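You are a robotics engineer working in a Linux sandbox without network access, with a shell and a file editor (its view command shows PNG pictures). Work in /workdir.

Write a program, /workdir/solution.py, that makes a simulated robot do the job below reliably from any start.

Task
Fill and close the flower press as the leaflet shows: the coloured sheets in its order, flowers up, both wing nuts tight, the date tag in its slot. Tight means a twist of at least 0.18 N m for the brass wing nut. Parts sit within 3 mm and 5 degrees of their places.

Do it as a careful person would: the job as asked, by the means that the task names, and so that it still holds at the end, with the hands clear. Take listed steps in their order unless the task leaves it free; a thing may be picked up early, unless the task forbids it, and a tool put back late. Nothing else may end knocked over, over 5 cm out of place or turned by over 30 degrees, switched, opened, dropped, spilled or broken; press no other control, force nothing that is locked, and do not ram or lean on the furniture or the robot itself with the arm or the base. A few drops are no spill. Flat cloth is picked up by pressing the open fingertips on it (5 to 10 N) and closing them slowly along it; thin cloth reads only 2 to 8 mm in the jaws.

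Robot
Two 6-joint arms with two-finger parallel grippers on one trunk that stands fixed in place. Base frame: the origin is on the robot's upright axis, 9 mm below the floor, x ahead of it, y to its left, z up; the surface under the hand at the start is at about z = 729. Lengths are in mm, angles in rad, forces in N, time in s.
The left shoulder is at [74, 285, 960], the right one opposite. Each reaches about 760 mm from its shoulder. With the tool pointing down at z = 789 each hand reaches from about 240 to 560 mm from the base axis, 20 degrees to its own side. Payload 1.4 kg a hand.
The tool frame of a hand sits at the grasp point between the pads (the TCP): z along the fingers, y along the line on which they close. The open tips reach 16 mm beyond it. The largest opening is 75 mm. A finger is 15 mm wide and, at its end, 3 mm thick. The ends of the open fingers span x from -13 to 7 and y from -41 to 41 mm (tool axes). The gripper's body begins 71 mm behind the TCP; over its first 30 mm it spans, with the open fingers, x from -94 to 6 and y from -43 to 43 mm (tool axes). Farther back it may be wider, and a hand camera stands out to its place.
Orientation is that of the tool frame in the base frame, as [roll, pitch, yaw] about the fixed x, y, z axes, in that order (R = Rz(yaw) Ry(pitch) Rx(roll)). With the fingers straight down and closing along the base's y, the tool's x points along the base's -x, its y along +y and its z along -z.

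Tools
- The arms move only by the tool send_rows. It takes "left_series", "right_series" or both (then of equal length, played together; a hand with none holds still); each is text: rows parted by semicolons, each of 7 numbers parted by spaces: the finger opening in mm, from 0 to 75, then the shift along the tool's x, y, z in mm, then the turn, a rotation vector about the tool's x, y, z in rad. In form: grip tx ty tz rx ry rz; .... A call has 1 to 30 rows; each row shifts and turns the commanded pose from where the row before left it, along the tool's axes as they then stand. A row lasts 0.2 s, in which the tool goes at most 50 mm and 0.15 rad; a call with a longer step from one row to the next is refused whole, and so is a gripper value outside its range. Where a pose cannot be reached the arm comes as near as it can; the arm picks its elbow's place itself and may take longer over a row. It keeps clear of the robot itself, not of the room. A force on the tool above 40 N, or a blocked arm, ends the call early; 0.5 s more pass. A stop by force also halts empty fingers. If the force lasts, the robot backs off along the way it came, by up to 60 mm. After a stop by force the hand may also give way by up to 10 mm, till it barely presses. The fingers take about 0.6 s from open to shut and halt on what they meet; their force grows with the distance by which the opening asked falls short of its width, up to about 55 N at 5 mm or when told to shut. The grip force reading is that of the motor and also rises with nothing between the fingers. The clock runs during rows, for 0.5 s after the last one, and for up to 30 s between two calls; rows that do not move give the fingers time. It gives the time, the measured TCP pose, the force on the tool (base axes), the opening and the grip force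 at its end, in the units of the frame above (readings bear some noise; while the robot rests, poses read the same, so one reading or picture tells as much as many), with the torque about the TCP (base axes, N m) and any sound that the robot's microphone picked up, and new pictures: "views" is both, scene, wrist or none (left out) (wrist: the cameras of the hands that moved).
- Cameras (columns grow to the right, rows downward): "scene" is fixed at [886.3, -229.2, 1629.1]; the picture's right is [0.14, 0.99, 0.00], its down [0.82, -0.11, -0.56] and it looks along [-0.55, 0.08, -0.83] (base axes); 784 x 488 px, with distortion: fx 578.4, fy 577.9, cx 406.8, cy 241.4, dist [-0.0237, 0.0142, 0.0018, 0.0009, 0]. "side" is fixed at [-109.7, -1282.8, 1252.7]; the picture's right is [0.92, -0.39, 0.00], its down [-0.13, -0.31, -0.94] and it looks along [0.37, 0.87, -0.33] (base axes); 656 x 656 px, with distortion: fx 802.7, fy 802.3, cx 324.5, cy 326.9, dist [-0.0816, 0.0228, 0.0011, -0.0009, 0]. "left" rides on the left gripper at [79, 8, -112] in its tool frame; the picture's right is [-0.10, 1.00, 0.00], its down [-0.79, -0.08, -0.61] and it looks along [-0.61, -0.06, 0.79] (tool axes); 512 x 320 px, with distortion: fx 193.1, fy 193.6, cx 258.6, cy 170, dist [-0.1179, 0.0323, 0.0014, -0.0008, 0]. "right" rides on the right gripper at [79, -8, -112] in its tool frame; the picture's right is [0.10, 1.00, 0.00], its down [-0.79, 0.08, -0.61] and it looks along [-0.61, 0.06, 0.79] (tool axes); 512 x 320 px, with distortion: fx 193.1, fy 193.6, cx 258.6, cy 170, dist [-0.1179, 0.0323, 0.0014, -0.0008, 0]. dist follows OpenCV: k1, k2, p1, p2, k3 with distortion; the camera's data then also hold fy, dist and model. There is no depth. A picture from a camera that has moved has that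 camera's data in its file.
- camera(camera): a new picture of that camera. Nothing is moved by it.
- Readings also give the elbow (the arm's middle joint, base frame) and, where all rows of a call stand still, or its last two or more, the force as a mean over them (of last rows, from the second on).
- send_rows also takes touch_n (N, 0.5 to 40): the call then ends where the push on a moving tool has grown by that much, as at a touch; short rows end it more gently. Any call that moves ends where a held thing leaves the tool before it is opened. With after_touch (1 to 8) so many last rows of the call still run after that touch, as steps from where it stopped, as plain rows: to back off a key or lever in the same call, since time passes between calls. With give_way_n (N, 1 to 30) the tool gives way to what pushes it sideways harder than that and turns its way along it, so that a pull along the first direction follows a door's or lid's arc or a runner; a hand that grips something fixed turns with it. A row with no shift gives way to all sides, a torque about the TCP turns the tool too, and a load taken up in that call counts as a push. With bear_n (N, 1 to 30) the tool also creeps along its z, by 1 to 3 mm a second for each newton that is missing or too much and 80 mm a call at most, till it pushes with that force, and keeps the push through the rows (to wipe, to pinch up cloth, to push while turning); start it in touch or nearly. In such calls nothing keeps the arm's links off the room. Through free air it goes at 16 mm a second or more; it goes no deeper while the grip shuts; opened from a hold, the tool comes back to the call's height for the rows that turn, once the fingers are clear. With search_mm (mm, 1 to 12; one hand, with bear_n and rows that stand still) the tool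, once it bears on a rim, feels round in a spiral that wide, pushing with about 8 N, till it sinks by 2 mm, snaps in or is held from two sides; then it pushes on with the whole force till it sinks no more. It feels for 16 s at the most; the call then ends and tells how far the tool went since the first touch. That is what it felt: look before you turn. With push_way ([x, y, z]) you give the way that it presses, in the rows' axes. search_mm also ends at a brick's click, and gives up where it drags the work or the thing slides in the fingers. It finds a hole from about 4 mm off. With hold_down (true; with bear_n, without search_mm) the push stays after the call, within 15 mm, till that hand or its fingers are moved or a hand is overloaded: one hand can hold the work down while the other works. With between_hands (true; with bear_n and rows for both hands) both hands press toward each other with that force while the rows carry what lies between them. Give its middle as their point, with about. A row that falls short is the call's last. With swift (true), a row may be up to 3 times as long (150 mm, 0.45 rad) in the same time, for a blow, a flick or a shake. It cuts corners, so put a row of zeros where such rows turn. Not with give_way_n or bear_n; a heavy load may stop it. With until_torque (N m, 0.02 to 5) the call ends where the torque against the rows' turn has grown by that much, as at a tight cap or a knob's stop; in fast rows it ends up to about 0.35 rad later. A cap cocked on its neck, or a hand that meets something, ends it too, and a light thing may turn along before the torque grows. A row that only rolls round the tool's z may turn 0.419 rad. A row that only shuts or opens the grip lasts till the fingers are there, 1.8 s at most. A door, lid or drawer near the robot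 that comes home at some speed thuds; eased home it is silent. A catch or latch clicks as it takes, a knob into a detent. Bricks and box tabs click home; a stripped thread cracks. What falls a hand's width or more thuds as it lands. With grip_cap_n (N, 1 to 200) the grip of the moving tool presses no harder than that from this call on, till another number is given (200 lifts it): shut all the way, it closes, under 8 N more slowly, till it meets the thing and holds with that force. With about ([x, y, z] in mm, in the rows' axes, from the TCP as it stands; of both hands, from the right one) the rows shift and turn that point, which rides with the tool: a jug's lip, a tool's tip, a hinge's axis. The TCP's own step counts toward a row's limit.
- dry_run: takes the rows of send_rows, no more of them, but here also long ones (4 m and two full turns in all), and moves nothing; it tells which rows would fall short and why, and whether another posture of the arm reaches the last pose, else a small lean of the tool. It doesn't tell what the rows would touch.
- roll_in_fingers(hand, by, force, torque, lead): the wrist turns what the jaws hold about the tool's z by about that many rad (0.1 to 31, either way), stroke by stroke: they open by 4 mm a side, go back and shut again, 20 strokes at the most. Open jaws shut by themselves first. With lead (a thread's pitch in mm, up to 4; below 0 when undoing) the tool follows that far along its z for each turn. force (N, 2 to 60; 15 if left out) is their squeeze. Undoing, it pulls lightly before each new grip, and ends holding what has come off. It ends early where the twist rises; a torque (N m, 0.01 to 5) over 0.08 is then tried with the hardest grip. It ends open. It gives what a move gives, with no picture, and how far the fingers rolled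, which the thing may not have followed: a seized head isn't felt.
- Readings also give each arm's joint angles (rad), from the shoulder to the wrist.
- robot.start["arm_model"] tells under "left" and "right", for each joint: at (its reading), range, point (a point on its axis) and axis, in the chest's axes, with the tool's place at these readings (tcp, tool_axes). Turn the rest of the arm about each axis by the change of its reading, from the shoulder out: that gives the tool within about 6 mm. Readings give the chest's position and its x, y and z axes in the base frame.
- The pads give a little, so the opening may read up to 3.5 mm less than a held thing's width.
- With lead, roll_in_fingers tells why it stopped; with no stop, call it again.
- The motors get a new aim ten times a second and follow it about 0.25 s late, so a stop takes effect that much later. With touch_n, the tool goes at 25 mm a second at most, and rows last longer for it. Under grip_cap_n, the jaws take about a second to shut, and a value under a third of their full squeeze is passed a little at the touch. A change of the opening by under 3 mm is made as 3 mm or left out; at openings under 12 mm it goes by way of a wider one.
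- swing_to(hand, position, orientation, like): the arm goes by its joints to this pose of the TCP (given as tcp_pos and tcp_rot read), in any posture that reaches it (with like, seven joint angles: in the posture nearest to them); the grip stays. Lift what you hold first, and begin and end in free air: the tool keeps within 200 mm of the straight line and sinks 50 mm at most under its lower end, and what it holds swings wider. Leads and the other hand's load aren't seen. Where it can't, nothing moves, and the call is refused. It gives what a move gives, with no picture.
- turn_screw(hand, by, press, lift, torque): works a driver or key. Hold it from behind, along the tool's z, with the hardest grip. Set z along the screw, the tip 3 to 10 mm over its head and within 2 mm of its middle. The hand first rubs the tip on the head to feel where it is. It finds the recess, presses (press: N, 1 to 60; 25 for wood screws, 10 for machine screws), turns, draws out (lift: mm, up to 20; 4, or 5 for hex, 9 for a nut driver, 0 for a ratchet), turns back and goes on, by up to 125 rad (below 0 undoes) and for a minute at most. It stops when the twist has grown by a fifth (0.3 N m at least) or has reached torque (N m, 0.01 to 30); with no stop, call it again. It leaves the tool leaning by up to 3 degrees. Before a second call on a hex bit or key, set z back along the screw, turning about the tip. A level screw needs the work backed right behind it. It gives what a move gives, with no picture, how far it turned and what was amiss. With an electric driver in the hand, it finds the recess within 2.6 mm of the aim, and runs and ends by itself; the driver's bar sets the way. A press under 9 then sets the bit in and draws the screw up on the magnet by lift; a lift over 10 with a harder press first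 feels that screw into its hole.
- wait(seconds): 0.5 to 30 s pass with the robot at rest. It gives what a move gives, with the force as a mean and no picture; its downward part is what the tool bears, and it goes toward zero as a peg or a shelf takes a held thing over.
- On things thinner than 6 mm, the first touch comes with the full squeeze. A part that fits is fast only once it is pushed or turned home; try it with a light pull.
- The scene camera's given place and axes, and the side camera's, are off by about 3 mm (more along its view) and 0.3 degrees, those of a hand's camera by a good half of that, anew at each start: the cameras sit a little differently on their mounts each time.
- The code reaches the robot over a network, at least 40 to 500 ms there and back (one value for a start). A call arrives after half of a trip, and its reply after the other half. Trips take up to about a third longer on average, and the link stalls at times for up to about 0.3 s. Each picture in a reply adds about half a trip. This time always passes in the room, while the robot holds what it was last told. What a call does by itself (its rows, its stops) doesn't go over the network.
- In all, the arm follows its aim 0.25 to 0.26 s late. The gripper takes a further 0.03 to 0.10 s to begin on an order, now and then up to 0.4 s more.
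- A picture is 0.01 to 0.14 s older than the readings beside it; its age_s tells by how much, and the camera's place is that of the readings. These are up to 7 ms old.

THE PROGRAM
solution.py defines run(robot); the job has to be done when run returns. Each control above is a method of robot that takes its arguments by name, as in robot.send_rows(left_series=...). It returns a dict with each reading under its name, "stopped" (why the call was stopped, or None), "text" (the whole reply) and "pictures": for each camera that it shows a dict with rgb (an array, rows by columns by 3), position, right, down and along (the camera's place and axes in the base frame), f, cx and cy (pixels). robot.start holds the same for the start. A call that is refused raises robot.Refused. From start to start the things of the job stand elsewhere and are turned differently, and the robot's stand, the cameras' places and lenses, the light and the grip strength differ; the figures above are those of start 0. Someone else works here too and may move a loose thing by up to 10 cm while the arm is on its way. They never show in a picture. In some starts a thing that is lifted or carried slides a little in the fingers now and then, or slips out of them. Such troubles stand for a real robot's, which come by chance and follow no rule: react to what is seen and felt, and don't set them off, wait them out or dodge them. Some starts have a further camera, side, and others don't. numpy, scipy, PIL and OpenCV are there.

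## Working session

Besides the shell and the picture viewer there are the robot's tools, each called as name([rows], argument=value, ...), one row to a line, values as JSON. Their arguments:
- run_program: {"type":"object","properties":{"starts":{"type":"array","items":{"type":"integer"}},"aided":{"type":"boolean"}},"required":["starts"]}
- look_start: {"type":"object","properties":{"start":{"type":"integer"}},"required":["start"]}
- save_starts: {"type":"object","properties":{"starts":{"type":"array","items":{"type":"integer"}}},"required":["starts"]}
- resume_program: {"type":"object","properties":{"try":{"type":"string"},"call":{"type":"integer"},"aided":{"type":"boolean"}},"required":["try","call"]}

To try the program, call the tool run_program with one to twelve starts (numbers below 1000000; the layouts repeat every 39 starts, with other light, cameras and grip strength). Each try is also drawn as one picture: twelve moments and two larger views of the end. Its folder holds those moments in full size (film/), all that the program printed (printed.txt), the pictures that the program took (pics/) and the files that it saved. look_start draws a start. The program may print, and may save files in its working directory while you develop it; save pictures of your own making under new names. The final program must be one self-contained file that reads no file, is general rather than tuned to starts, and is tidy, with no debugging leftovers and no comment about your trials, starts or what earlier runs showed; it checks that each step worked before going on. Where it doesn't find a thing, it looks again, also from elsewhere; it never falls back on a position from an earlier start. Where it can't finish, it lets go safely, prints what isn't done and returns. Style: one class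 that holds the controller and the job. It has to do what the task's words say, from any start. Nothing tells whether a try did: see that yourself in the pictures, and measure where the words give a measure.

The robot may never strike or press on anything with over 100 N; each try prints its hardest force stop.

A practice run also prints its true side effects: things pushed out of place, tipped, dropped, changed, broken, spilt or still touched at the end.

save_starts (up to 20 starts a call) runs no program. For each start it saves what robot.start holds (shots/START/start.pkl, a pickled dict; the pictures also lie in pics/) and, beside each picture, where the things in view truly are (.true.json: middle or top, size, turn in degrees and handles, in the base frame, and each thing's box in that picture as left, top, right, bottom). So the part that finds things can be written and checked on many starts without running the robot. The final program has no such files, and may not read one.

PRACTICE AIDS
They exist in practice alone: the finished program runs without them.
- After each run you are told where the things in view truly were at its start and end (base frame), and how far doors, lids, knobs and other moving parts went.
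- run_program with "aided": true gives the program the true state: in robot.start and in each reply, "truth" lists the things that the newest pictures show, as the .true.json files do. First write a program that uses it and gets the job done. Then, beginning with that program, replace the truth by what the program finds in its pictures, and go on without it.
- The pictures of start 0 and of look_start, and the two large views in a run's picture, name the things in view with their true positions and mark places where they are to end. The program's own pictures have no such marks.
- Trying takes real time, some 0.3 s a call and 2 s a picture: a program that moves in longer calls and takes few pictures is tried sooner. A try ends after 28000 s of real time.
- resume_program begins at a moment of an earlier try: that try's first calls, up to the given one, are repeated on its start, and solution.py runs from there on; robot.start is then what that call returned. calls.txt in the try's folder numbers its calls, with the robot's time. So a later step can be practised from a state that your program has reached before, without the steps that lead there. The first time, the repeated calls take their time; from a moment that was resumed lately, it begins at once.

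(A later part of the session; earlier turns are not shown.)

run_program(starts=[5039,5040,5041,5042,5043,5044,5045,5046,5047,5048,5051,5052])

```text
start 5039: the program ran to its end; ended at 3004 s after 1234 calls; force stops 0; side effects: none; picture: runs/040_start5039/film.png
truly, at the start (base frame, mm): corrugated spacer middle [282.0, 185.0, 737.0], turned -86.0 degrees; daisy blotter sheet middle [495.0, -291.0, 736.0], turned -86.0 degrees; corrugated spacer middle [372.0, 191.0, 737.0], turned -86.0 degrees; violet blotter sheet middle [315.0, -304.0, 736.0], turned -86.0 degrees; corrugated spacer middle [462.0, 198.0, 737.0], turned -86.0 degrees; poppy blotter sheet middle [585.0, -285.0, 736.0], turned -86.0 degrees; corrugated spacer middle [551.0, 204.0, 737.0], turned -86.0 degrees; fern blotter sheet middle [405.0, -297.0, 736.0], turned -86.0 degrees; corrugated spacer middle [506.0, -45.0, 737.0], turned -86.0 degrees; flower press top middle [588.0, -39.0, 741.0], turned -86.0 degrees; brass washer middle [305.0, -4.0, 735.0], turned -86.0 degrees; brass washer middle [312.0, -113.0, 735.0], turned -86.0 degrees; date tag middle [309.0, -58.0, 750.0], turned -86.0 degrees; brass wing nut middle [455.0, 84.0, 732.0], turned 2.0 degrees; brass wing nut middle [233.0, -135.0, 721.0], turned 52.0 degrees; flower press base middle [421.0, -51.0, 762.0], turned -86.0 degrees
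truly, at the end (base frame, mm): corrugated spacer middle [425.0, -62.0, 745.0], turned -88.0 degrees; daisy blotter sheet middle [425.0, -63.0, 748.0], turned -88.0 degrees; corrugated spacer middle [425.0, -61.0, 751.0], turned -88.0 degrees; violet blotter sheet middle [425.0, -62.0, 754.0], turned -88.0 degrees; corrugated spacer middle [425.0, -62.0, 757.0], turned -88.0 degrees; poppy blotter sheet middle [424.0, -61.0, 760.0], turned -88.0 degrees; fern blotter sheet middle [425.0, -62.0, 766.0], turned -88.0 degrees; corrugated spacer middle [426.0, -62.0, 763.0], turned 92.0 degrees; flower press top middle [425.0, -61.0, 777.0], turned -88.0 degrees; brass washer middle [422.0, 17.0, 781.0], turned -80.0 degrees; brass washer middle [429.0, -138.0, 787.0], turned -87.0 degrees; date tag middle [441.0, -59.0, 800.0], turned 92.0 degrees; brass wing nut middle [423.0, 17.0, 790.0], turned -84.0 degrees; brass wing nut middle [429.0, -138.0, 796.0], turned -156.0 degrees; badge press lever middle [307.0, 488.0, 1063.0], turned to -0.0 degrees (shut 0.0, open 70.0)
truly, parts that move: badge press lever turns from 0 (shut) to 70 (open) degrees: -0 at the start, -0 to -0 on the way, -0 at the end; badge press ram slides from 0 (shut) to 52 (open) mm: -0 at the start, -0 to -0 on the way, -0 at the end
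Trying again: the right arm didn't finish a move (stopped in row 14 (right hand): the held thing left the tool; the commanded pose is now the measured one).
Trying again: the nut doesn't go in.
Trying again: the tag doesn't go in.
Trying again: the tag doesn't go in.
Stopped: the tag is nowhere to be seen. Not done: tag.

start 5040: the program ran to its end; ended at 1768 s after 732 calls; force stops 0; side effects: none; picture: runs/040_start5040/film.png
truly, at the start (base frame, mm): corrugated spacer middle [310.0, 235.0, 740.0], turned -93.0 degrees; daisy blotter sheet middle [467.0, -263.0, 739.0], turned -93.0 degrees; corrugated spacer middle [399.0, 231.0, 740.0], turned -93.0 degrees; violet blotter sheet middle [287.0, -255.0, 739.0], turned -93.0 degrees; corrugated spacer middle [489.0, 227.0, 740.0], turned -93.0 degrees; poppy blotter sheet middle [557.0, -267.0, 739.0], turned -93.0 degrees; corrugated spacer middle [579.0, 223.0, 740.0], turned -93.0 degrees; fern blotter sheet middle [377.0, -259.0, 739.0], turned -93.0 degrees; corrugated spacer middle [506.0, -19.0, 740.0], turned -93.0 degrees; flower press top middle [588.0, -23.0, 744.0], turned -93.0 degrees; brass washer middle [311.0, 45.0, 738.0], turned -93.0 degrees; brass washer middle [306.0, -65.0, 738.0], turned -93.0 degrees; date tag middle [308.0, -10.0, 753.0], turned -93.0 degrees; brass wing nut middle [236.0, 135.0, 724.0], turned 83.0 degrees; brass wing nut middle [263.0, -101.0, 735.0], turned 169.0 degrees; flower press base middle [421.0, -15.0, 765.0], turned -93.0 degrees
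truly, at the end (base frame, mm): corrugated spacer middle [421.0, -14.0, 744.0], turned -93.0 degrees; daisy blotter sheet middle [420.0, -16.0, 747.0], turned -93.0 degrees; corrugated spacer middle [421.0, -15.0, 750.0], turned -93.0 degrees; violet blotter sheet middle [421.0, -16.0, 753.0], turned -93.0 degrees; corrugated spacer middle [422.0, -16.0, 756.0], turned -93.0 degrees; poppy blotter sheet middle [420.0, -16.0, 759.0], turned -93.0 degrees; corrugated spacer middle [420.0, -15.0, 768.0], turned -93.0 degrees; fern blotter sheet middle [422.0, -16.0, 765.0], turned -93.0 degrees; corrugated spacer middle [421.0, -15.0, 762.0], turned -93.0 degrees; flower press top middle [421.0, -16.0, 776.0], turned -93.0 degrees; brass washer middle [425.0, 63.0, 783.0], turned -92.0 degrees; brass washer middle [417.0, -93.0, 783.0], turned -83.0 degrees; date tag middle [421.0, -16.0, 798.0], turned -93.0 degrees; brass wing nut middle [425.0, 63.0, 792.0], turned 165.0 degrees; brass wing nut middle [417.0, -93.0, 792.0], turned 136.0 degrees; badge press lever middle [368.0, 533.0, 1066.0], turned to -0.0 degrees (shut 0.0, open 70.0)
truly, parts that move: badge press lever turns from 0 (shut) to 70 (open) degrees: -0 at the start, -0 to -0 on the way, -0 at the end

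start 5041: the program ran to its end; ended at 1910 s after 860 calls; force stops 0; side effects: none; picture: runs/040_start5041/film.png
truly, at the start (base frame, mm): corrugated spacer middle [374.0, 177.0, 744.0], turned -90.0 degrees; daisy blotter sheet middle [559.0, -311.0, 743.0], turned -90.0 degrees; corrugated spacer middle [464.0, 178.0, 744.0], turned -90.0 degrees; violet blotter sheet middle [379.0, -313.0, 743.0], turned -90.0 degrees; corrugated spacer middle [554.0, 179.0, 744.0], turned -90.0 degrees; poppy blotter sheet middle [649.0, -311.0, 743.0], turned -90.0 degrees; corrugated spacer middle [644.0, 179.0, 744.0], turned -90.0 degrees; fern blotter sheet middle [469.0, -312.0, 743.0], turned -90.0 degrees; corrugated spacer middle [585.0, -66.0, 744.0], turned -90.0 degrees; flower press top middle [667.0, -66.0, 748.0], turned -90.0 degrees; brass washer middle [386.0, -13.0, 743.0], turned -90.0 degrees; brass washer middle [387.0, -123.0, 743.0], turned -90.0 degrees; date tag middle [387.0, -68.0, 757.0], turned -90.0 degrees; brass wing nut middle [329.0, 114.0, 740.0], turned 87.0 degrees; brass wing nut middle [313.0, -181.0, 731.0], turned -94.0 degrees; badge press lever middle [417.0, 477.0, 1071.0], turned to -0.0 degrees (shut 0.0, open 70.0)
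truly, at the end (base frame, mm): corrugated spacer middle [500.0, -68.0, 748.0], turned -90.0 degrees; daisy blotter sheet middle [499.0, -67.0, 751.0], turned -90.0 degrees; corrugated spacer middle [500.0, -67.0, 754.0], turned -90.0 degrees; violet blotter sheet middle [500.0, -68.0, 757.0], turned -90.0 degrees; corrugated spacer middle [500.0, -67.0, 760.0], turned -90.0 degrees; poppy blotter sheet middle [500.0, -67.0, 763.0], turned -90.0 degrees; corrugated spacer middle [500.0, -68.0, 772.0], turned -90.0 degrees; fern blotter sheet middle [499.0, -67.0, 769.0], turned -90.0 degrees; corrugated spacer middle [499.0, -66.0, 766.0], turned -90.0 degrees; flower press top middle [499.0, -68.0, 780.0], turned -90.0 degrees; brass washer middle [499.0, 11.0, 787.0], turned -149.0 degrees; brass washer middle [500.0, -145.0, 787.0], turned -91.0 degrees; date tag middle [501.0, -68.0, 802.0], turned -90.0 degrees; brass wing nut middle [499.0, 11.0, 796.0], turned -104.0 degrees; brass wing nut middle [500.0, -145.0, 796.0], turned 140.0 degrees; badge press lever middle [417.0, 477.0, 1071.0], turned to -0.0 degrees (shut 0.0, open 70.0)
truly, parts that move: badge press lever turns from 0 (shut) to 70 (open) degrees: -0 at the start, -0 to -0 on the way, -0 at the end
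Trying again: the right arm didn't finish a move (stopped in row 5 (right hand): the held thing left the tool; the commanded pose is now the measured one).

start 5042: the program ran to its end; ended at 1534 s after 641 calls; force stops 0; side effects: none; picture: runs/040_start5042/film.png
truly, at the start (base frame, mm): corrugated spacer middle [227.0, 188.0, 749.0], turned -89.0 degrees; daisy blotter sheet middle [417.0, -299.0, 748.0], turned -89.0 degrees; corrugated spacer middle [317.0, 189.0, 749.0], turned -89.0 degrees; violet blotter sheet middle [237.0, -302.0, 748.0], turned -89.0 degrees; corrugated spacer middle [407.0, 191.0, 749.0], turned -89.0 degrees; poppy blotter sheet middle [507.0, -297.0, 748.0], turned -89.0 degrees; corrugated spacer middle [497.0, 193.0, 749.0], turned -89.0 degrees; fern blotter sheet middle [327.0, -300.0, 748.0], turned -89.0 degrees; corrugated spacer middle [440.0, -53.0, 749.0], turned -89.0 degrees; flower press top middle [522.0, -51.0, 753.0], turned -89.0 degrees; brass washer middle [241.0, -2.0, 747.0], turned -89.0 degrees; brass washer middle [243.0, -112.0, 747.0], turned -89.0 degrees; date tag middle [242.0, -57.0, 762.0], turned -89.0 degrees; brass wing nut middle [296.0, -175.0, 744.0], turned -90.0 degrees; brass wing nut middle [282.0, 62.0, 744.0], turned 20.0 degrees; flower press base middle [355.0, -55.0, 774.0], turned -89.0 degrees
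truly, at the end (base frame, mm): corrugated spacer middle [356.0, -54.0, 753.0], turned -89.0 degrees; daisy blotter sheet middle [355.0, -54.0, 756.0], turned -89.0 degrees; corrugated spacer middle [355.0, -55.0, 759.0], turned -89.0 degrees; violet blotter sheet middle [356.0, -54.0, 762.0], turned -89.0 degrees; corrugated spacer middle [355.0, -55.0, 765.0], turned -89.0 degrees; poppy blotter sheet middle [355.0, -54.0, 768.0], turned -89.0 degrees; corrugated spacer middle [355.0, -54.0, 776.0], turned -89.0 degrees; fern blotter sheet middle [355.0, -55.0, 774.0], turned -89.0 degrees; corrugated spacer middle [356.0, -54.0, 771.0], turned -89.0 degrees; flower press top middle [355.0, -55.0, 784.0], turned -89.0 degrees; brass washer middle [354.0, 24.0, 792.0], turned -90.0 degrees; brass washer middle [357.0, -132.0, 792.0], turned -89.0 degrees; date tag middle [355.0, -56.0, 806.0], turned -89.0 degrees; brass wing nut middle [356.0, -132.0, 801.0], turned -38.0 degrees; brass wing nut middle [354.0, 24.0, 801.0], turned -9.0 degrees; badge press lever middle [266.0, 488.0, 1075.0], turned to -0.0 degrees (shut 0.0, open 70.0)
truly, parts that move: badge press lever turns from 0 (shut) to 70 (open) degrees: -0 at the start, -0 to -0 on the way, -0 at the end

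start 5043: the program ran to its end; ended at 1385 s after 653 calls; force stops 0; side effects: none; picture: runs/040_start5043/film.png
truly, at the start (base frame, mm): corrugated spacer middle [224.0, 231.0, 746.0], turned -87.0 degrees; daisy blotter sheet middle [429.0, -249.0, 745.0], turned -87.0 degrees; corrugated spacer middle [314.0, 235.0, 746.0], turned -87.0 degrees; violet blotter sheet middle [249.0, -259.0, 745.0], turned -87.0 degrees; corrugated spacer middle [403.0, 240.0, 746.0], turned -87.0 degrees; poppy blotter sheet middle [519.0, -245.0, 745.0], turned -87.0 degrees; corrugated spacer middle [493.0, 245.0, 746.0], turned -87.0 degrees; fern blotter sheet middle [339.0, -254.0, 745.0], turned -87.0 degrees; corrugated spacer middle [444.0, -3.0, 746.0], turned -87.0 degrees; flower press top middle [526.0, 1.0, 750.0], turned -87.0 degrees; brass washer middle [244.0, 41.0, 744.0], turned -87.0 degrees; brass washer middle [249.0, -68.0, 744.0], turned -87.0 degrees; date tag middle [246.0, -14.0, 759.0], turned -87.0 degrees; brass wing nut middle [193.0, -87.0, 741.0], turned -82.0 degrees; brass wing nut middle [191.0, 97.0, 741.0], turned 7.0 degrees; flower press base middle [359.0, -8.0, 771.0], turned -87.0 degrees
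truly, at the end (base frame, mm): corrugated spacer middle [360.0, -8.0, 750.0], turned -87.0 degrees; daisy blotter sheet middle [359.0, -7.0, 753.0], turned -87.0 degrees; corrugated spacer middle [359.0, -8.0, 756.0], turned -87.0 degrees; violet blotter sheet middle [359.0, -8.0, 759.0], turned -87.0 degrees; corrugated spacer middle [360.0, -8.0, 762.0], turned -87.0 degrees; poppy blotter sheet middle [359.0, -7.0, 765.0], turned -87.0 degrees; corrugated spacer middle [360.0, -9.0, 773.0], turned -87.0 degrees; fern blotter sheet middle [359.0, -8.0, 771.0], turned -87.0 degrees; corrugated spacer middle [359.0, -7.0, 768.0], turned -87.0 degrees; flower press top middle [359.0, -8.0, 781.0], turned -87.0 degrees; brass washer middle [355.0, 70.0, 789.0], turned -86.0 degrees; brass washer middle [363.0, -85.0, 789.0], turned -126.0 degrees; date tag middle [359.0, -8.0, 803.0], turned -87.0 degrees; brass wing nut middle [364.0, -86.0, 798.0], turned -139.0 degrees; brass wing nut middle [355.0, 70.0, 798.0], turned -39.0 degrees; badge press lever middle [253.0, 533.0, 1072.0], turned to -0.0 degrees (shut 0.0, open 70.0)
truly, parts that move: badge press lever turns from 0 (shut) to 70 (open) degrees: -0 at the start, -0 to -0 on the way, -0 at the end

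start 5044: the program ran to its end; ended at 1715 s after 826 calls; force stops 0; side effects: none; picture: runs/040_start5044/film.png
truly, at the start (base frame, mm): corrugated spacer middle [376.0, 216.0, 748.0], turned -86.0 degrees; daisy blotter sheet middle [588.0, -261.0, 747.0], turned -86.0 degrees; corrugated spacer middle [466.0, 222.0, 748.0], turned -86.0 degrees; violet blotter sheet middle [409.0, -273.0, 747.0], turned -86.0 degrees; corrugated spacer middle [556.0, 228.0, 748.0], turned -86.0 degrees; poppy blotter sheet middle [678.0, -255.0, 747.0], turned -86.0 degrees; corrugated spacer middle [646.0, 234.0, 748.0], turned -86.0 degrees; fern blotter sheet middle [499.0, -267.0, 747.0], turned -86.0 degrees; corrugated spacer middle [600.0, -15.0, 748.0], turned -86.0 degrees; flower press top middle [682.0, -10.0, 752.0], turned -86.0 degrees; brass washer middle [399.0, 27.0, 747.0], turned -86.0 degrees; brass washer middle [406.0, -83.0, 747.0], turned -86.0 degrees; date tag middle [402.0, -28.0, 761.0], turned -86.0 degrees; brass wing nut middle [346.0, -85.0, 744.0], turned 158.0 degrees; brass wing nut middle [336.0, 12.0, 744.0], turned 154.0 degrees; flower press base middle [515.0, -21.0, 773.0], turned -86.0 degrees
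truly, at the end (base frame, mm): corrugated spacer middle [516.0, -21.0, 752.0], turned -87.0 degrees; daisy blotter sheet middle [515.0, -20.0, 755.0], turned -87.0 degrees; corrugated spacer middle [516.0, -21.0, 758.0], turned -87.0 degrees; violet blotter sheet middle [515.0, -21.0, 761.0], turned -86.0 degrees; corrugated spacer middle [516.0, -21.0, 764.0], turned 93.0 degrees; poppy blotter sheet middle [516.0, -21.0, 767.0], turned -86.0 degrees; corrugated spacer middle [516.0, -21.0, 776.0], turned -86.0 degrees; fern blotter sheet middle [515.0, -21.0, 773.0], turned -86.0 degrees; corrugated spacer middle [516.0, -21.0, 770.0], turned -86.0 degrees; flower press top middle [516.0, -21.0, 784.0], turned -86.0 degrees; brass washer middle [511.0, 57.0, 791.0], turned -26.0 degrees; brass washer middle [520.0, -99.0, 791.0], turned -109.0 degrees; date tag middle [517.0, -21.0, 806.0], turned -86.0 degrees; brass wing nut middle [520.0, -98.0, 800.0], turned 170.0 degrees; brass wing nut middle [511.0, 57.0, 800.0], turned 81.0 degrees; badge press lever middle [401.0, 518.0, 1074.0], turned to -0.0 degrees (shut 0.0, open 70.0)
truly, parts that move: badge press lever turns from 0 (shut) to 70 (open) degrees: -0 at the start, -0 to -0 on the way, -0 at the end

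start 5045: the program ran to its end; ended at 1757 s after 753 calls; force stops 0; side effects: none; picture: runs/040_start5045/film.png
truly, at the start (base frame, mm): corrugated spacer middle [239.0, 294.0, 733.0], turned -88.0 degrees; daisy blotter sheet middle [437.0, -189.0, 732.0], turned -88.0 degrees; corrugated spacer middle [329.0, 297.0, 733.0], turned -88.0 degrees; violet blotter sheet middle [257.0, -196.0, 732.0], turned -88.0 degrees; corrugated spacer middle [419.0, 300.0, 733.0], turned -88.0 degrees; poppy blotter sheet middle [527.0, -186.0, 732.0], turned -88.0 degrees; corrugated spacer middle [509.0, 304.0, 733.0], turned -88.0 degrees; fern blotter sheet middle [347.0, -193.0, 732.0], turned -88.0 degrees; corrugated spacer middle [456.0, 56.0, 733.0], turned -88.0 degrees; flower press top middle [538.0, 59.0, 737.0], turned -88.0 degrees; brass washer middle [256.0, 104.0, 732.0], turned -88.0 degrees; brass washer middle [260.0, -6.0, 732.0], turned -88.0 degrees; date tag middle [258.0, 49.0, 746.0], turned -88.0 degrees; brass wing nut middle [311.0, 172.0, 729.0], turned -98.0 degrees; brass wing nut middle [284.0, 51.0, 729.0], turned 114.0 degrees; flower press base middle [371.0, 53.0, 758.0], turned -88.0 degrees
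truly, at the end (base frame, mm): corrugated spacer middle [371.0, 54.0, 737.0], turned -88.0 degrees; daisy blotter sheet middle [372.0, 54.0, 740.0], turned -88.0 degrees; corrugated spacer middle [371.0, 54.0, 743.0], turned -88.0 degrees; violet blotter sheet middle [372.0, 54.0, 746.0], turned -88.0 degrees; corrugated spacer middle [372.0, 54.0, 749.0], turned -88.0 degrees; poppy blotter sheet middle [371.0, 54.0, 752.0], turned -88.0 degrees; corrugated spacer middle [372.0, 54.0, 761.0], turned -88.0 degrees; fern blotter sheet middle [372.0, 53.0, 758.0], turned -88.0 degrees; corrugated spacer middle [371.0, 54.0, 755.0], turned -88.0 degrees; flower press top middle [371.0, 54.0, 769.0], turned -88.0 degrees; brass washer middle [368.0, 132.0, 776.0], turned -89.0 degrees; brass washer middle [373.0, -24.0, 776.0], turned -124.0 degrees; date tag middle [371.0, 53.0, 791.0], turned -88.0 degrees; brass wing nut middle [369.0, 132.0, 785.0], turned 49.0 degrees; brass wing nut middle [374.0, -24.0, 785.0], turned 115.0 degrees; badge press lever middle [273.0, 595.0, 1059.0], turned to -0.0 degrees (shut 0.0, open 70.0)
truly, parts that move: badge press lever turns from 0 (shut) to 70 (open) degrees: -0 at the start, -0 to -0 on the way, -0 at the end

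start 5046: the program ran to its end; ended at 1351 s after 668 calls; force stops 0; side effects: none; picture: runs/040_start5046/film.png
truly, at the start (base frame, mm): corrugated spacer middle [262.0, 166.0, 743.0], turned -86.0 degrees; daisy blotter sheet middle [478.0, -309.0, 742.0], turned -86.0 degrees; corrugated spacer middle [352.0, 173.0, 743.0], turned -86.0 degrees; violet blotter sheet middle [298.0, -323.0, 742.0], turned -86.0 degrees; corrugated spacer middle [441.0, 179.0, 743.0], turned -86.0 degrees; poppy blotter sheet middle [567.0, -303.0, 742.0], turned -86.0 degrees; corrugated spacer middle [531.0, 186.0, 743.0], turned -86.0 degrees; fern blotter sheet middle [388.0, -316.0, 742.0], turned -86.0 degrees; corrugated spacer middle [487.0, -63.0, 743.0], turned -86.0 degrees; flower press top middle [569.0, -57.0, 747.0], turned -86.0 degrees; brass washer middle [286.0, -23.0, 742.0], turned -86.0 degrees; brass washer middle [294.0, -132.0, 742.0], turned -86.0 degrees; date tag middle [290.0, -78.0, 756.0], turned -86.0 degrees; brass wing nut middle [341.0, -150.0, 739.0], turned -130.0 degrees; brass wing nut middle [465.0, -184.0, 739.0], turned -90.0 degrees; flower press base middle [403.0, -69.0, 768.0], turned -86.0 degrees
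truly, at the end (base frame, mm): corrugated spacer middle [403.0, -70.0, 747.0], turned -86.0 degrees; daisy blotter sheet middle [401.0, -70.0, 750.0], turned -86.0 degrees; corrugated spacer middle [402.0, -69.0, 753.0], turned -86.0 degrees; violet blotter sheet middle [402.0, -69.0, 756.0], turned -86.0 degrees; corrugated spacer middle [402.0, -69.0, 759.0], turned -86.0 degrees; poppy blotter sheet middle [401.0, -70.0, 762.0], turned -86.0 degrees; corrugated spacer middle [403.0, -69.0, 771.0], turned -86.0 degrees; fern blotter sheet middle [401.0, -69.0, 768.0], turned -86.0 degrees; corrugated spacer middle [403.0, -69.0, 765.0], turned 94.0 degrees; flower press top middle [401.0, -69.0, 779.0], turned -86.0 degrees; brass washer middle [396.0, 8.0, 786.0], turned -123.0 degrees; brass washer middle [407.0, -147.0, 786.0], turned -87.0 degrees; date tag middle [402.0, -69.0, 801.0], turned -86.0 degrees; brass wing nut middle [396.0, 9.0, 795.0], turned 176.0 degrees; brass wing nut middle [408.0, -147.0, 795.0], turned -125.0 degrees; badge press lever middle [285.0, 469.0, 1070.0], turned to -0.0 degrees (shut 0.0, open 70.0)
truly, parts that move: badge press lever turns from 0 (shut) to 70 (open) degrees: -0 at the start, -0 to -0 on the way, -0 at the end
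Trying again: the right hand doesn't settle over the top.

start 5047: the program ran to its end; ended at 1975 s after 899 calls; force stops 0; side effects: none; picture: runs/040_start5047/film.png
truly, at the start (base frame, mm): corrugated spacer middle [327.0, 288.0, 734.0], turned -83.0 degrees; daisy blotter sheet middle [565.0, -177.0, 733.0], turned -83.0 degrees; corrugated spacer middle [416.0, 298.0, 734.0], turned -83.0 degrees; violet blotter sheet middle [386.0, -199.0, 733.0], turned -83.0 degrees; corrugated spacer middle [506.0, 309.0, 734.0], turned -83.0 degrees; poppy blotter sheet middle [654.0, -166.0, 733.0], turned -83.0 degrees; corrugated spacer middle [595.0, 320.0, 734.0], turned -83.0 degrees; fern blotter sheet middle [476.0, -188.0, 733.0], turned -83.0 degrees; corrugated spacer middle [563.0, 69.0, 734.0], turned -83.0 degrees; flower press top middle [645.0, 79.0, 738.0], turned -83.0 degrees; brass washer middle [360.0, 100.0, 733.0], turned -83.0 degrees; brass washer middle [373.0, -9.0, 733.0], turned -83.0 degrees; date tag middle [367.0, 46.0, 747.0], turned -83.0 degrees; brass wing nut middle [434.0, -2.0, 730.0], turned -90.0 degrees; brass wing nut middle [306.0, 148.0, 730.0], turned 0.0 degrees; flower press base middle [479.0, 59.0, 759.0], turned -83.0 degrees
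truly, at the end (base frame, mm): corrugated spacer middle [479.0, 60.0, 738.0], turned -83.0 degrees; daisy blotter sheet middle [480.0, 59.0, 741.0], turned -83.0 degrees; corrugated spacer middle [480.0, 60.0, 744.0], turned -83.0 degrees; violet blotter sheet middle [480.0, 59.0, 747.0], turned -83.0 degrees; corrugated spacer middle [480.0, 59.0, 750.0], turned -83.0 degrees; poppy blotter sheet middle [480.0, 59.0, 753.0], turned -83.0 degrees; corrugated spacer middle [480.0, 59.0, 762.0], turned -83.0 degrees; fern blotter sheet middle [480.0, 59.0, 759.0], turned -83.0 degrees; corrugated spacer middle [480.0, 59.0, 756.0], turned -83.0 degrees; flower press top middle [480.0, 59.0, 770.0], turned -83.0 degrees; brass washer middle [471.0, 136.0, 777.0], turned -113.0 degrees; brass washer middle [489.0, -18.0, 777.0], turned -53.0 degrees; date tag middle [480.0, 58.0, 792.0], turned -83.0 degrees; brass wing nut middle [489.0, -18.0, 786.0], turned -158.0 degrees; brass wing nut middle [470.0, 137.0, 786.0], turned -68.0 degrees; badge press lever middle [336.0, 591.0, 1060.0], turned to -0.0 degrees (shut 0.0, open 70.0)
truly, parts that move: badge press lever turns from 0 (shut) to 70 (open) degrees: -0 at the start, -0 to -0 on the way, -0 at the end
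Trying again: the left arm didn't finish a move (stopped in row 6 (left hand): the held thing left the tool; the commanded pose is now the measured one).
Trying again: the left arm didn't finish a move (stopped in row 6 (left hand): the held thing left the tool; the commanded pose is now the measured one).
Trying again: the tag doesn't go in.

start 5048: the program ran to its end; ended at 1370 s after 669 calls; force stops 0; side effects: none; picture: runs/040_start5048/film.png
truly, at the start (base frame, mm): corrugated spacer middle [229.0, 265.0, 745.0], turned -85.0 degrees; daisy blotter sheet middle [454.0, -206.0, 744.0], turned -85.0 degrees; corrugated spacer middle [318.0, 274.0, 745.0], turned -85.0 degrees; violet blotter sheet middle [275.0, -223.0, 744.0], turned -85.0 degrees; corrugated spacer middle [408.0, 282.0, 745.0], turned -85.0 degrees; poppy blotter sheet middle [544.0, -197.0, 744.0], turned -85.0 degrees; corrugated spacer middle [497.0, 291.0, 745.0], turned -85.0 degrees; fern blotter sheet middle [364.0, -214.0, 744.0], turned -85.0 degrees; corrugated spacer middle [459.0, 41.0, 745.0], turned -85.0 degrees; flower press top middle [540.0, 48.0, 749.0], turned -85.0 degrees; brass washer middle [256.0, 77.0, 744.0], turned -85.0 degrees; brass washer middle [267.0, -33.0, 744.0], turned -85.0 degrees; date tag middle [262.0, 22.0, 758.0], turned -85.0 degrees; brass wing nut middle [199.0, 74.0, 741.0], turned 46.0 degrees; brass wing nut middle [232.0, 122.0, 741.0], turned 107.0 degrees; flower press base middle [374.0, 33.0, 770.0], turned -85.0 degrees
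truly, at the end (base frame, mm): corrugated spacer middle [375.0, 33.0, 749.0], turned -85.0 degrees; daisy blotter sheet middle [375.0, 32.0, 752.0], turned -85.0 degrees; corrugated spacer middle [375.0, 32.0, 755.0], turned -85.0 degrees; violet blotter sheet middle [375.0, 33.0, 758.0], turned -85.0 degrees; corrugated spacer middle [375.0, 32.0, 761.0], turned -85.0 degrees; poppy blotter sheet middle [375.0, 33.0, 764.0], turned -85.0 degrees; corrugated spacer middle [375.0, 32.0, 773.0], turned -85.0 degrees; fern blotter sheet middle [375.0, 32.0, 770.0], turned -85.0 degrees; corrugated spacer middle [375.0, 33.0, 767.0], turned -85.0 degrees; flower press top middle [375.0, 33.0, 781.0], turned -85.0 degrees; brass washer middle [368.0, 110.0, 788.0], turned -84.0 degrees; brass washer middle [382.0, -45.0, 788.0], turned -143.0 degrees; date tag middle [375.0, 33.0, 803.0], turned -85.0 degrees; brass wing nut middle [382.0, -45.0, 797.0], turned -88.0 degrees; brass wing nut middle [367.0, 110.0, 797.0], turned 52.0 degrees; badge press lever middle [245.0, 568.0, 1071.0], turned to -0.0 degrees (shut 0.0, open 70.0)
truly, parts that move: badge press lever turns from 0 (shut) to 70 (open) degrees: -0 at the start, -0 to -0 on the way, -0 at the end

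start 5051: the program ran to its end; ended at 1670 s after 771 calls; force stops 0; side effects: none; picture: runs/040_start5051/film.png
truly, at the start (base frame, mm): corrugated spacer middle [331.0, 173.0, 747.0], turned -91.0 degrees; daisy blotter sheet middle [505.0, -319.0, 746.0], turned -91.0 degrees; corrugated spacer middle [421.0, 172.0, 747.0], turned -91.0 degrees; violet blotter sheet middle [325.0, -317.0, 746.0], turned -91.0 degrees; corrugated spacer middle [511.0, 171.0, 747.0], turned -91.0 degrees; poppy blotter sheet middle [595.0, -320.0, 746.0], turned -91.0 degrees; corrugated spacer middle [601.0, 169.0, 747.0], turned -91.0 degrees; fern blotter sheet middle [415.0, -318.0, 746.0], turned -91.0 degrees; corrugated spacer middle [536.0, -75.0, 747.0], turned -91.0 degrees; flower press top middle [618.0, -76.0, 751.0], turned -91.0 degrees; brass washer middle [339.0, -17.0, 745.0], turned -91.0 degrees; brass washer middle [337.0, -127.0, 745.0], turned -91.0 degrees; date tag middle [338.0, -72.0, 760.0], turned -91.0 degrees; brass wing nut middle [281.0, -33.0, 742.0], turned -74.0 degrees; brass wing nut middle [401.0, 49.0, 742.0], turned -74.0 degrees; flower press base middle [451.0, -74.0, 772.0], turned -91.0 degrees
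truly, at the end (base frame, mm): corrugated spacer middle [452.0, -73.0, 751.0], turned -91.0 degrees; daisy blotter sheet middle [451.0, -74.0, 754.0], turned -91.0 degrees; corrugated spacer middle [451.0, -73.0, 757.0], turned -91.0 degrees; violet blotter sheet middle [451.0, -74.0, 760.0], turned -91.0 degrees; corrugated spacer middle [452.0, -74.0, 763.0], turned -91.0 degrees; poppy blotter sheet middle [451.0, -73.0, 766.0], turned -91.0 degrees; corrugated spacer middle [451.0, -74.0, 775.0], turned -91.0 degrees; fern blotter sheet middle [451.0, -73.0, 772.0], turned -91.0 degrees; corrugated spacer middle [451.0, -73.0, 769.0], turned 89.0 degrees; flower press top middle [451.0, -73.0, 783.0], turned -91.0 degrees; brass washer middle [452.0, 4.0, 790.0], turned -55.0 degrees; brass washer middle [449.0, -151.0, 790.0], turned -121.0 degrees; date tag middle [451.0, -74.0, 805.0], turned -91.0 degrees; brass wing nut middle [450.0, -151.0, 799.0], turned -18.0 degrees; brass wing nut middle [453.0, 5.0, 799.0], turned -106.0 degrees; badge press lever middle [380.0, 472.0, 1073.0], turned to -0.0 degrees (shut 0.0, open 70.0)
truly, parts that move: badge press lever turns from 0 (shut) to 70 (open) degrees: -0 at the start, -0 to -0 on the way, -0 at the end
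Trying again: the nut doesn't go in.

start 5052: the program ran to its end; ended at 1624 s after 815 calls; force stops 0; side effects: none; picture: runs/040_start5052/film.png
truly, at the start (base frame, mm): corrugated spacer middle [386.0, 119.0, 745.0], turned -97.0 degrees; daisy blotter sheet middle [506.0, -390.0, 744.0], turned -97.0 degrees; corrugated spacer middle [476.0, 108.0, 745.0], turned -97.0 degrees; violet blotter sheet middle [328.0, -368.0, 744.0], turned -97.0 degrees; corrugated spacer middle [565.0, 97.0, 745.0], turned -97.0 degrees; poppy blotter sheet middle [596.0, -400.0, 744.0], turned -97.0 degrees; corrugated spacer middle [654.0, 86.0, 745.0], turned -97.0 degrees; fern blotter sheet middle [417.0, -379.0, 744.0], turned -97.0 degrees; corrugated spacer middle [563.0, -150.0, 745.0], turned -97.0 degrees; flower press top middle [645.0, -160.0, 749.0], turned -97.0 degrees; brass washer middle [373.0, -71.0, 743.0], turned -97.0 degrees; brass washer middle [360.0, -181.0, 743.0], turned -97.0 degrees; date tag middle [367.0, -126.0, 758.0], turned -97.0 degrees; brass wing nut middle [426.0, -55.0, 740.0], turned -117.0 degrees; brass wing nut middle [311.0, -160.0, 740.0], turned 94.0 degrees; badge press ram middle [482.0, 409.0, 857.0], slid to -0.0 (shut 0.0, open 52.0)
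truly, at the end (base frame, mm): corrugated spacer middle [478.0, -139.0, 749.0], turned -97.0 degrees; daisy blotter sheet middle [479.0, -140.0, 752.0], turned -97.0 degrees; corrugated spacer middle [478.0, -139.0, 755.0], turned -97.0 degrees; violet blotter sheet middle [479.0, -139.0, 758.0], turned -97.0 degrees; corrugated spacer middle [478.0, -139.0, 761.0], turned -97.0 degrees; poppy blotter sheet middle [479.0, -139.0, 764.0], turned -97.0 degrees; corrugated spacer middle [479.0, -140.0, 773.0], turned -97.0 degrees; fern blotter sheet middle [478.0, -140.0, 770.0], turned -97.0 degrees; corrugated spacer middle [479.0, -140.0, 767.0], turned 83.0 degrees; flower press top middle [479.0, -140.0, 781.0], turned -97.0 degrees; brass washer middle [488.0, -63.0, 788.0], turned -89.0 degrees; brass washer middle [470.0, -217.0, 788.0], turned -97.0 degrees; date tag middle [479.0, -139.0, 803.0], turned -97.0 degrees; brass wing nut middle [488.0, -62.0, 797.0], turned -172.0 degrees; brass wing nut middle [469.0, -217.0, 797.0], turned -20.0 degrees; badge press lever middle [467.0, 411.0, 1071.0], turned to -0.0 degrees (shut 0.0, open 70.0)
truly, parts that move: badge press ram slides from 0 (shut) to 52 (open) mm: -0 at the start, -0 to -0 on the way, -0 at the end; badge press lever turns from 0 (shut) to 70 (open) degrees: -0 at the start, -0 to -0 on the way, -0 at the end
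Trying again: the nut isn't where it was.
```

```bash
cd /workdir && ls runs | tail -30 && ls runs/040_start5039 && cat runs/040_start5039/printed.txt && wc -l src/*.py && cp solution.py dev/sol_040_final.py
```

```text
037_start229
037_start230
038_start231
038_start233
038_start252
038_start253
038_start263
038_start265
038_start267
038_start271
039_start5031
039_start5032
039_start5033
039_start5034
039_start5035
039_start5036
039_start5037
039_start5038
040_start5039
040_start5040
040_start5041
040_start5042
040_start5043
040_start5044
040_start5045
040_start5046
040_start5047
040_start5048
040_start5051
040_start5052
calls.txt
film
film.png
pics
printed.txt
solution.py
Trying again: the right arm didn't finish a move (stopped in row 14 (right hand): the held thing left the tool; the commanded pose is now the measured one).
Trying again: the nut doesn't go in.
Trying again: the tag doesn't go in.
Trying again: the tag doesn't go in.
Stopped: the tag is nowhere to be seen. Not done: tag.
   132 src/a_geom.py
   229 src/b_vision.py
   296 src/c_kit.py
   289 src/d_ctrl.py
   304 src/e_look.py
   243 src/f_plan.py
   364 src/g_job.py
     4 src/z_run.py
  1861 total
```

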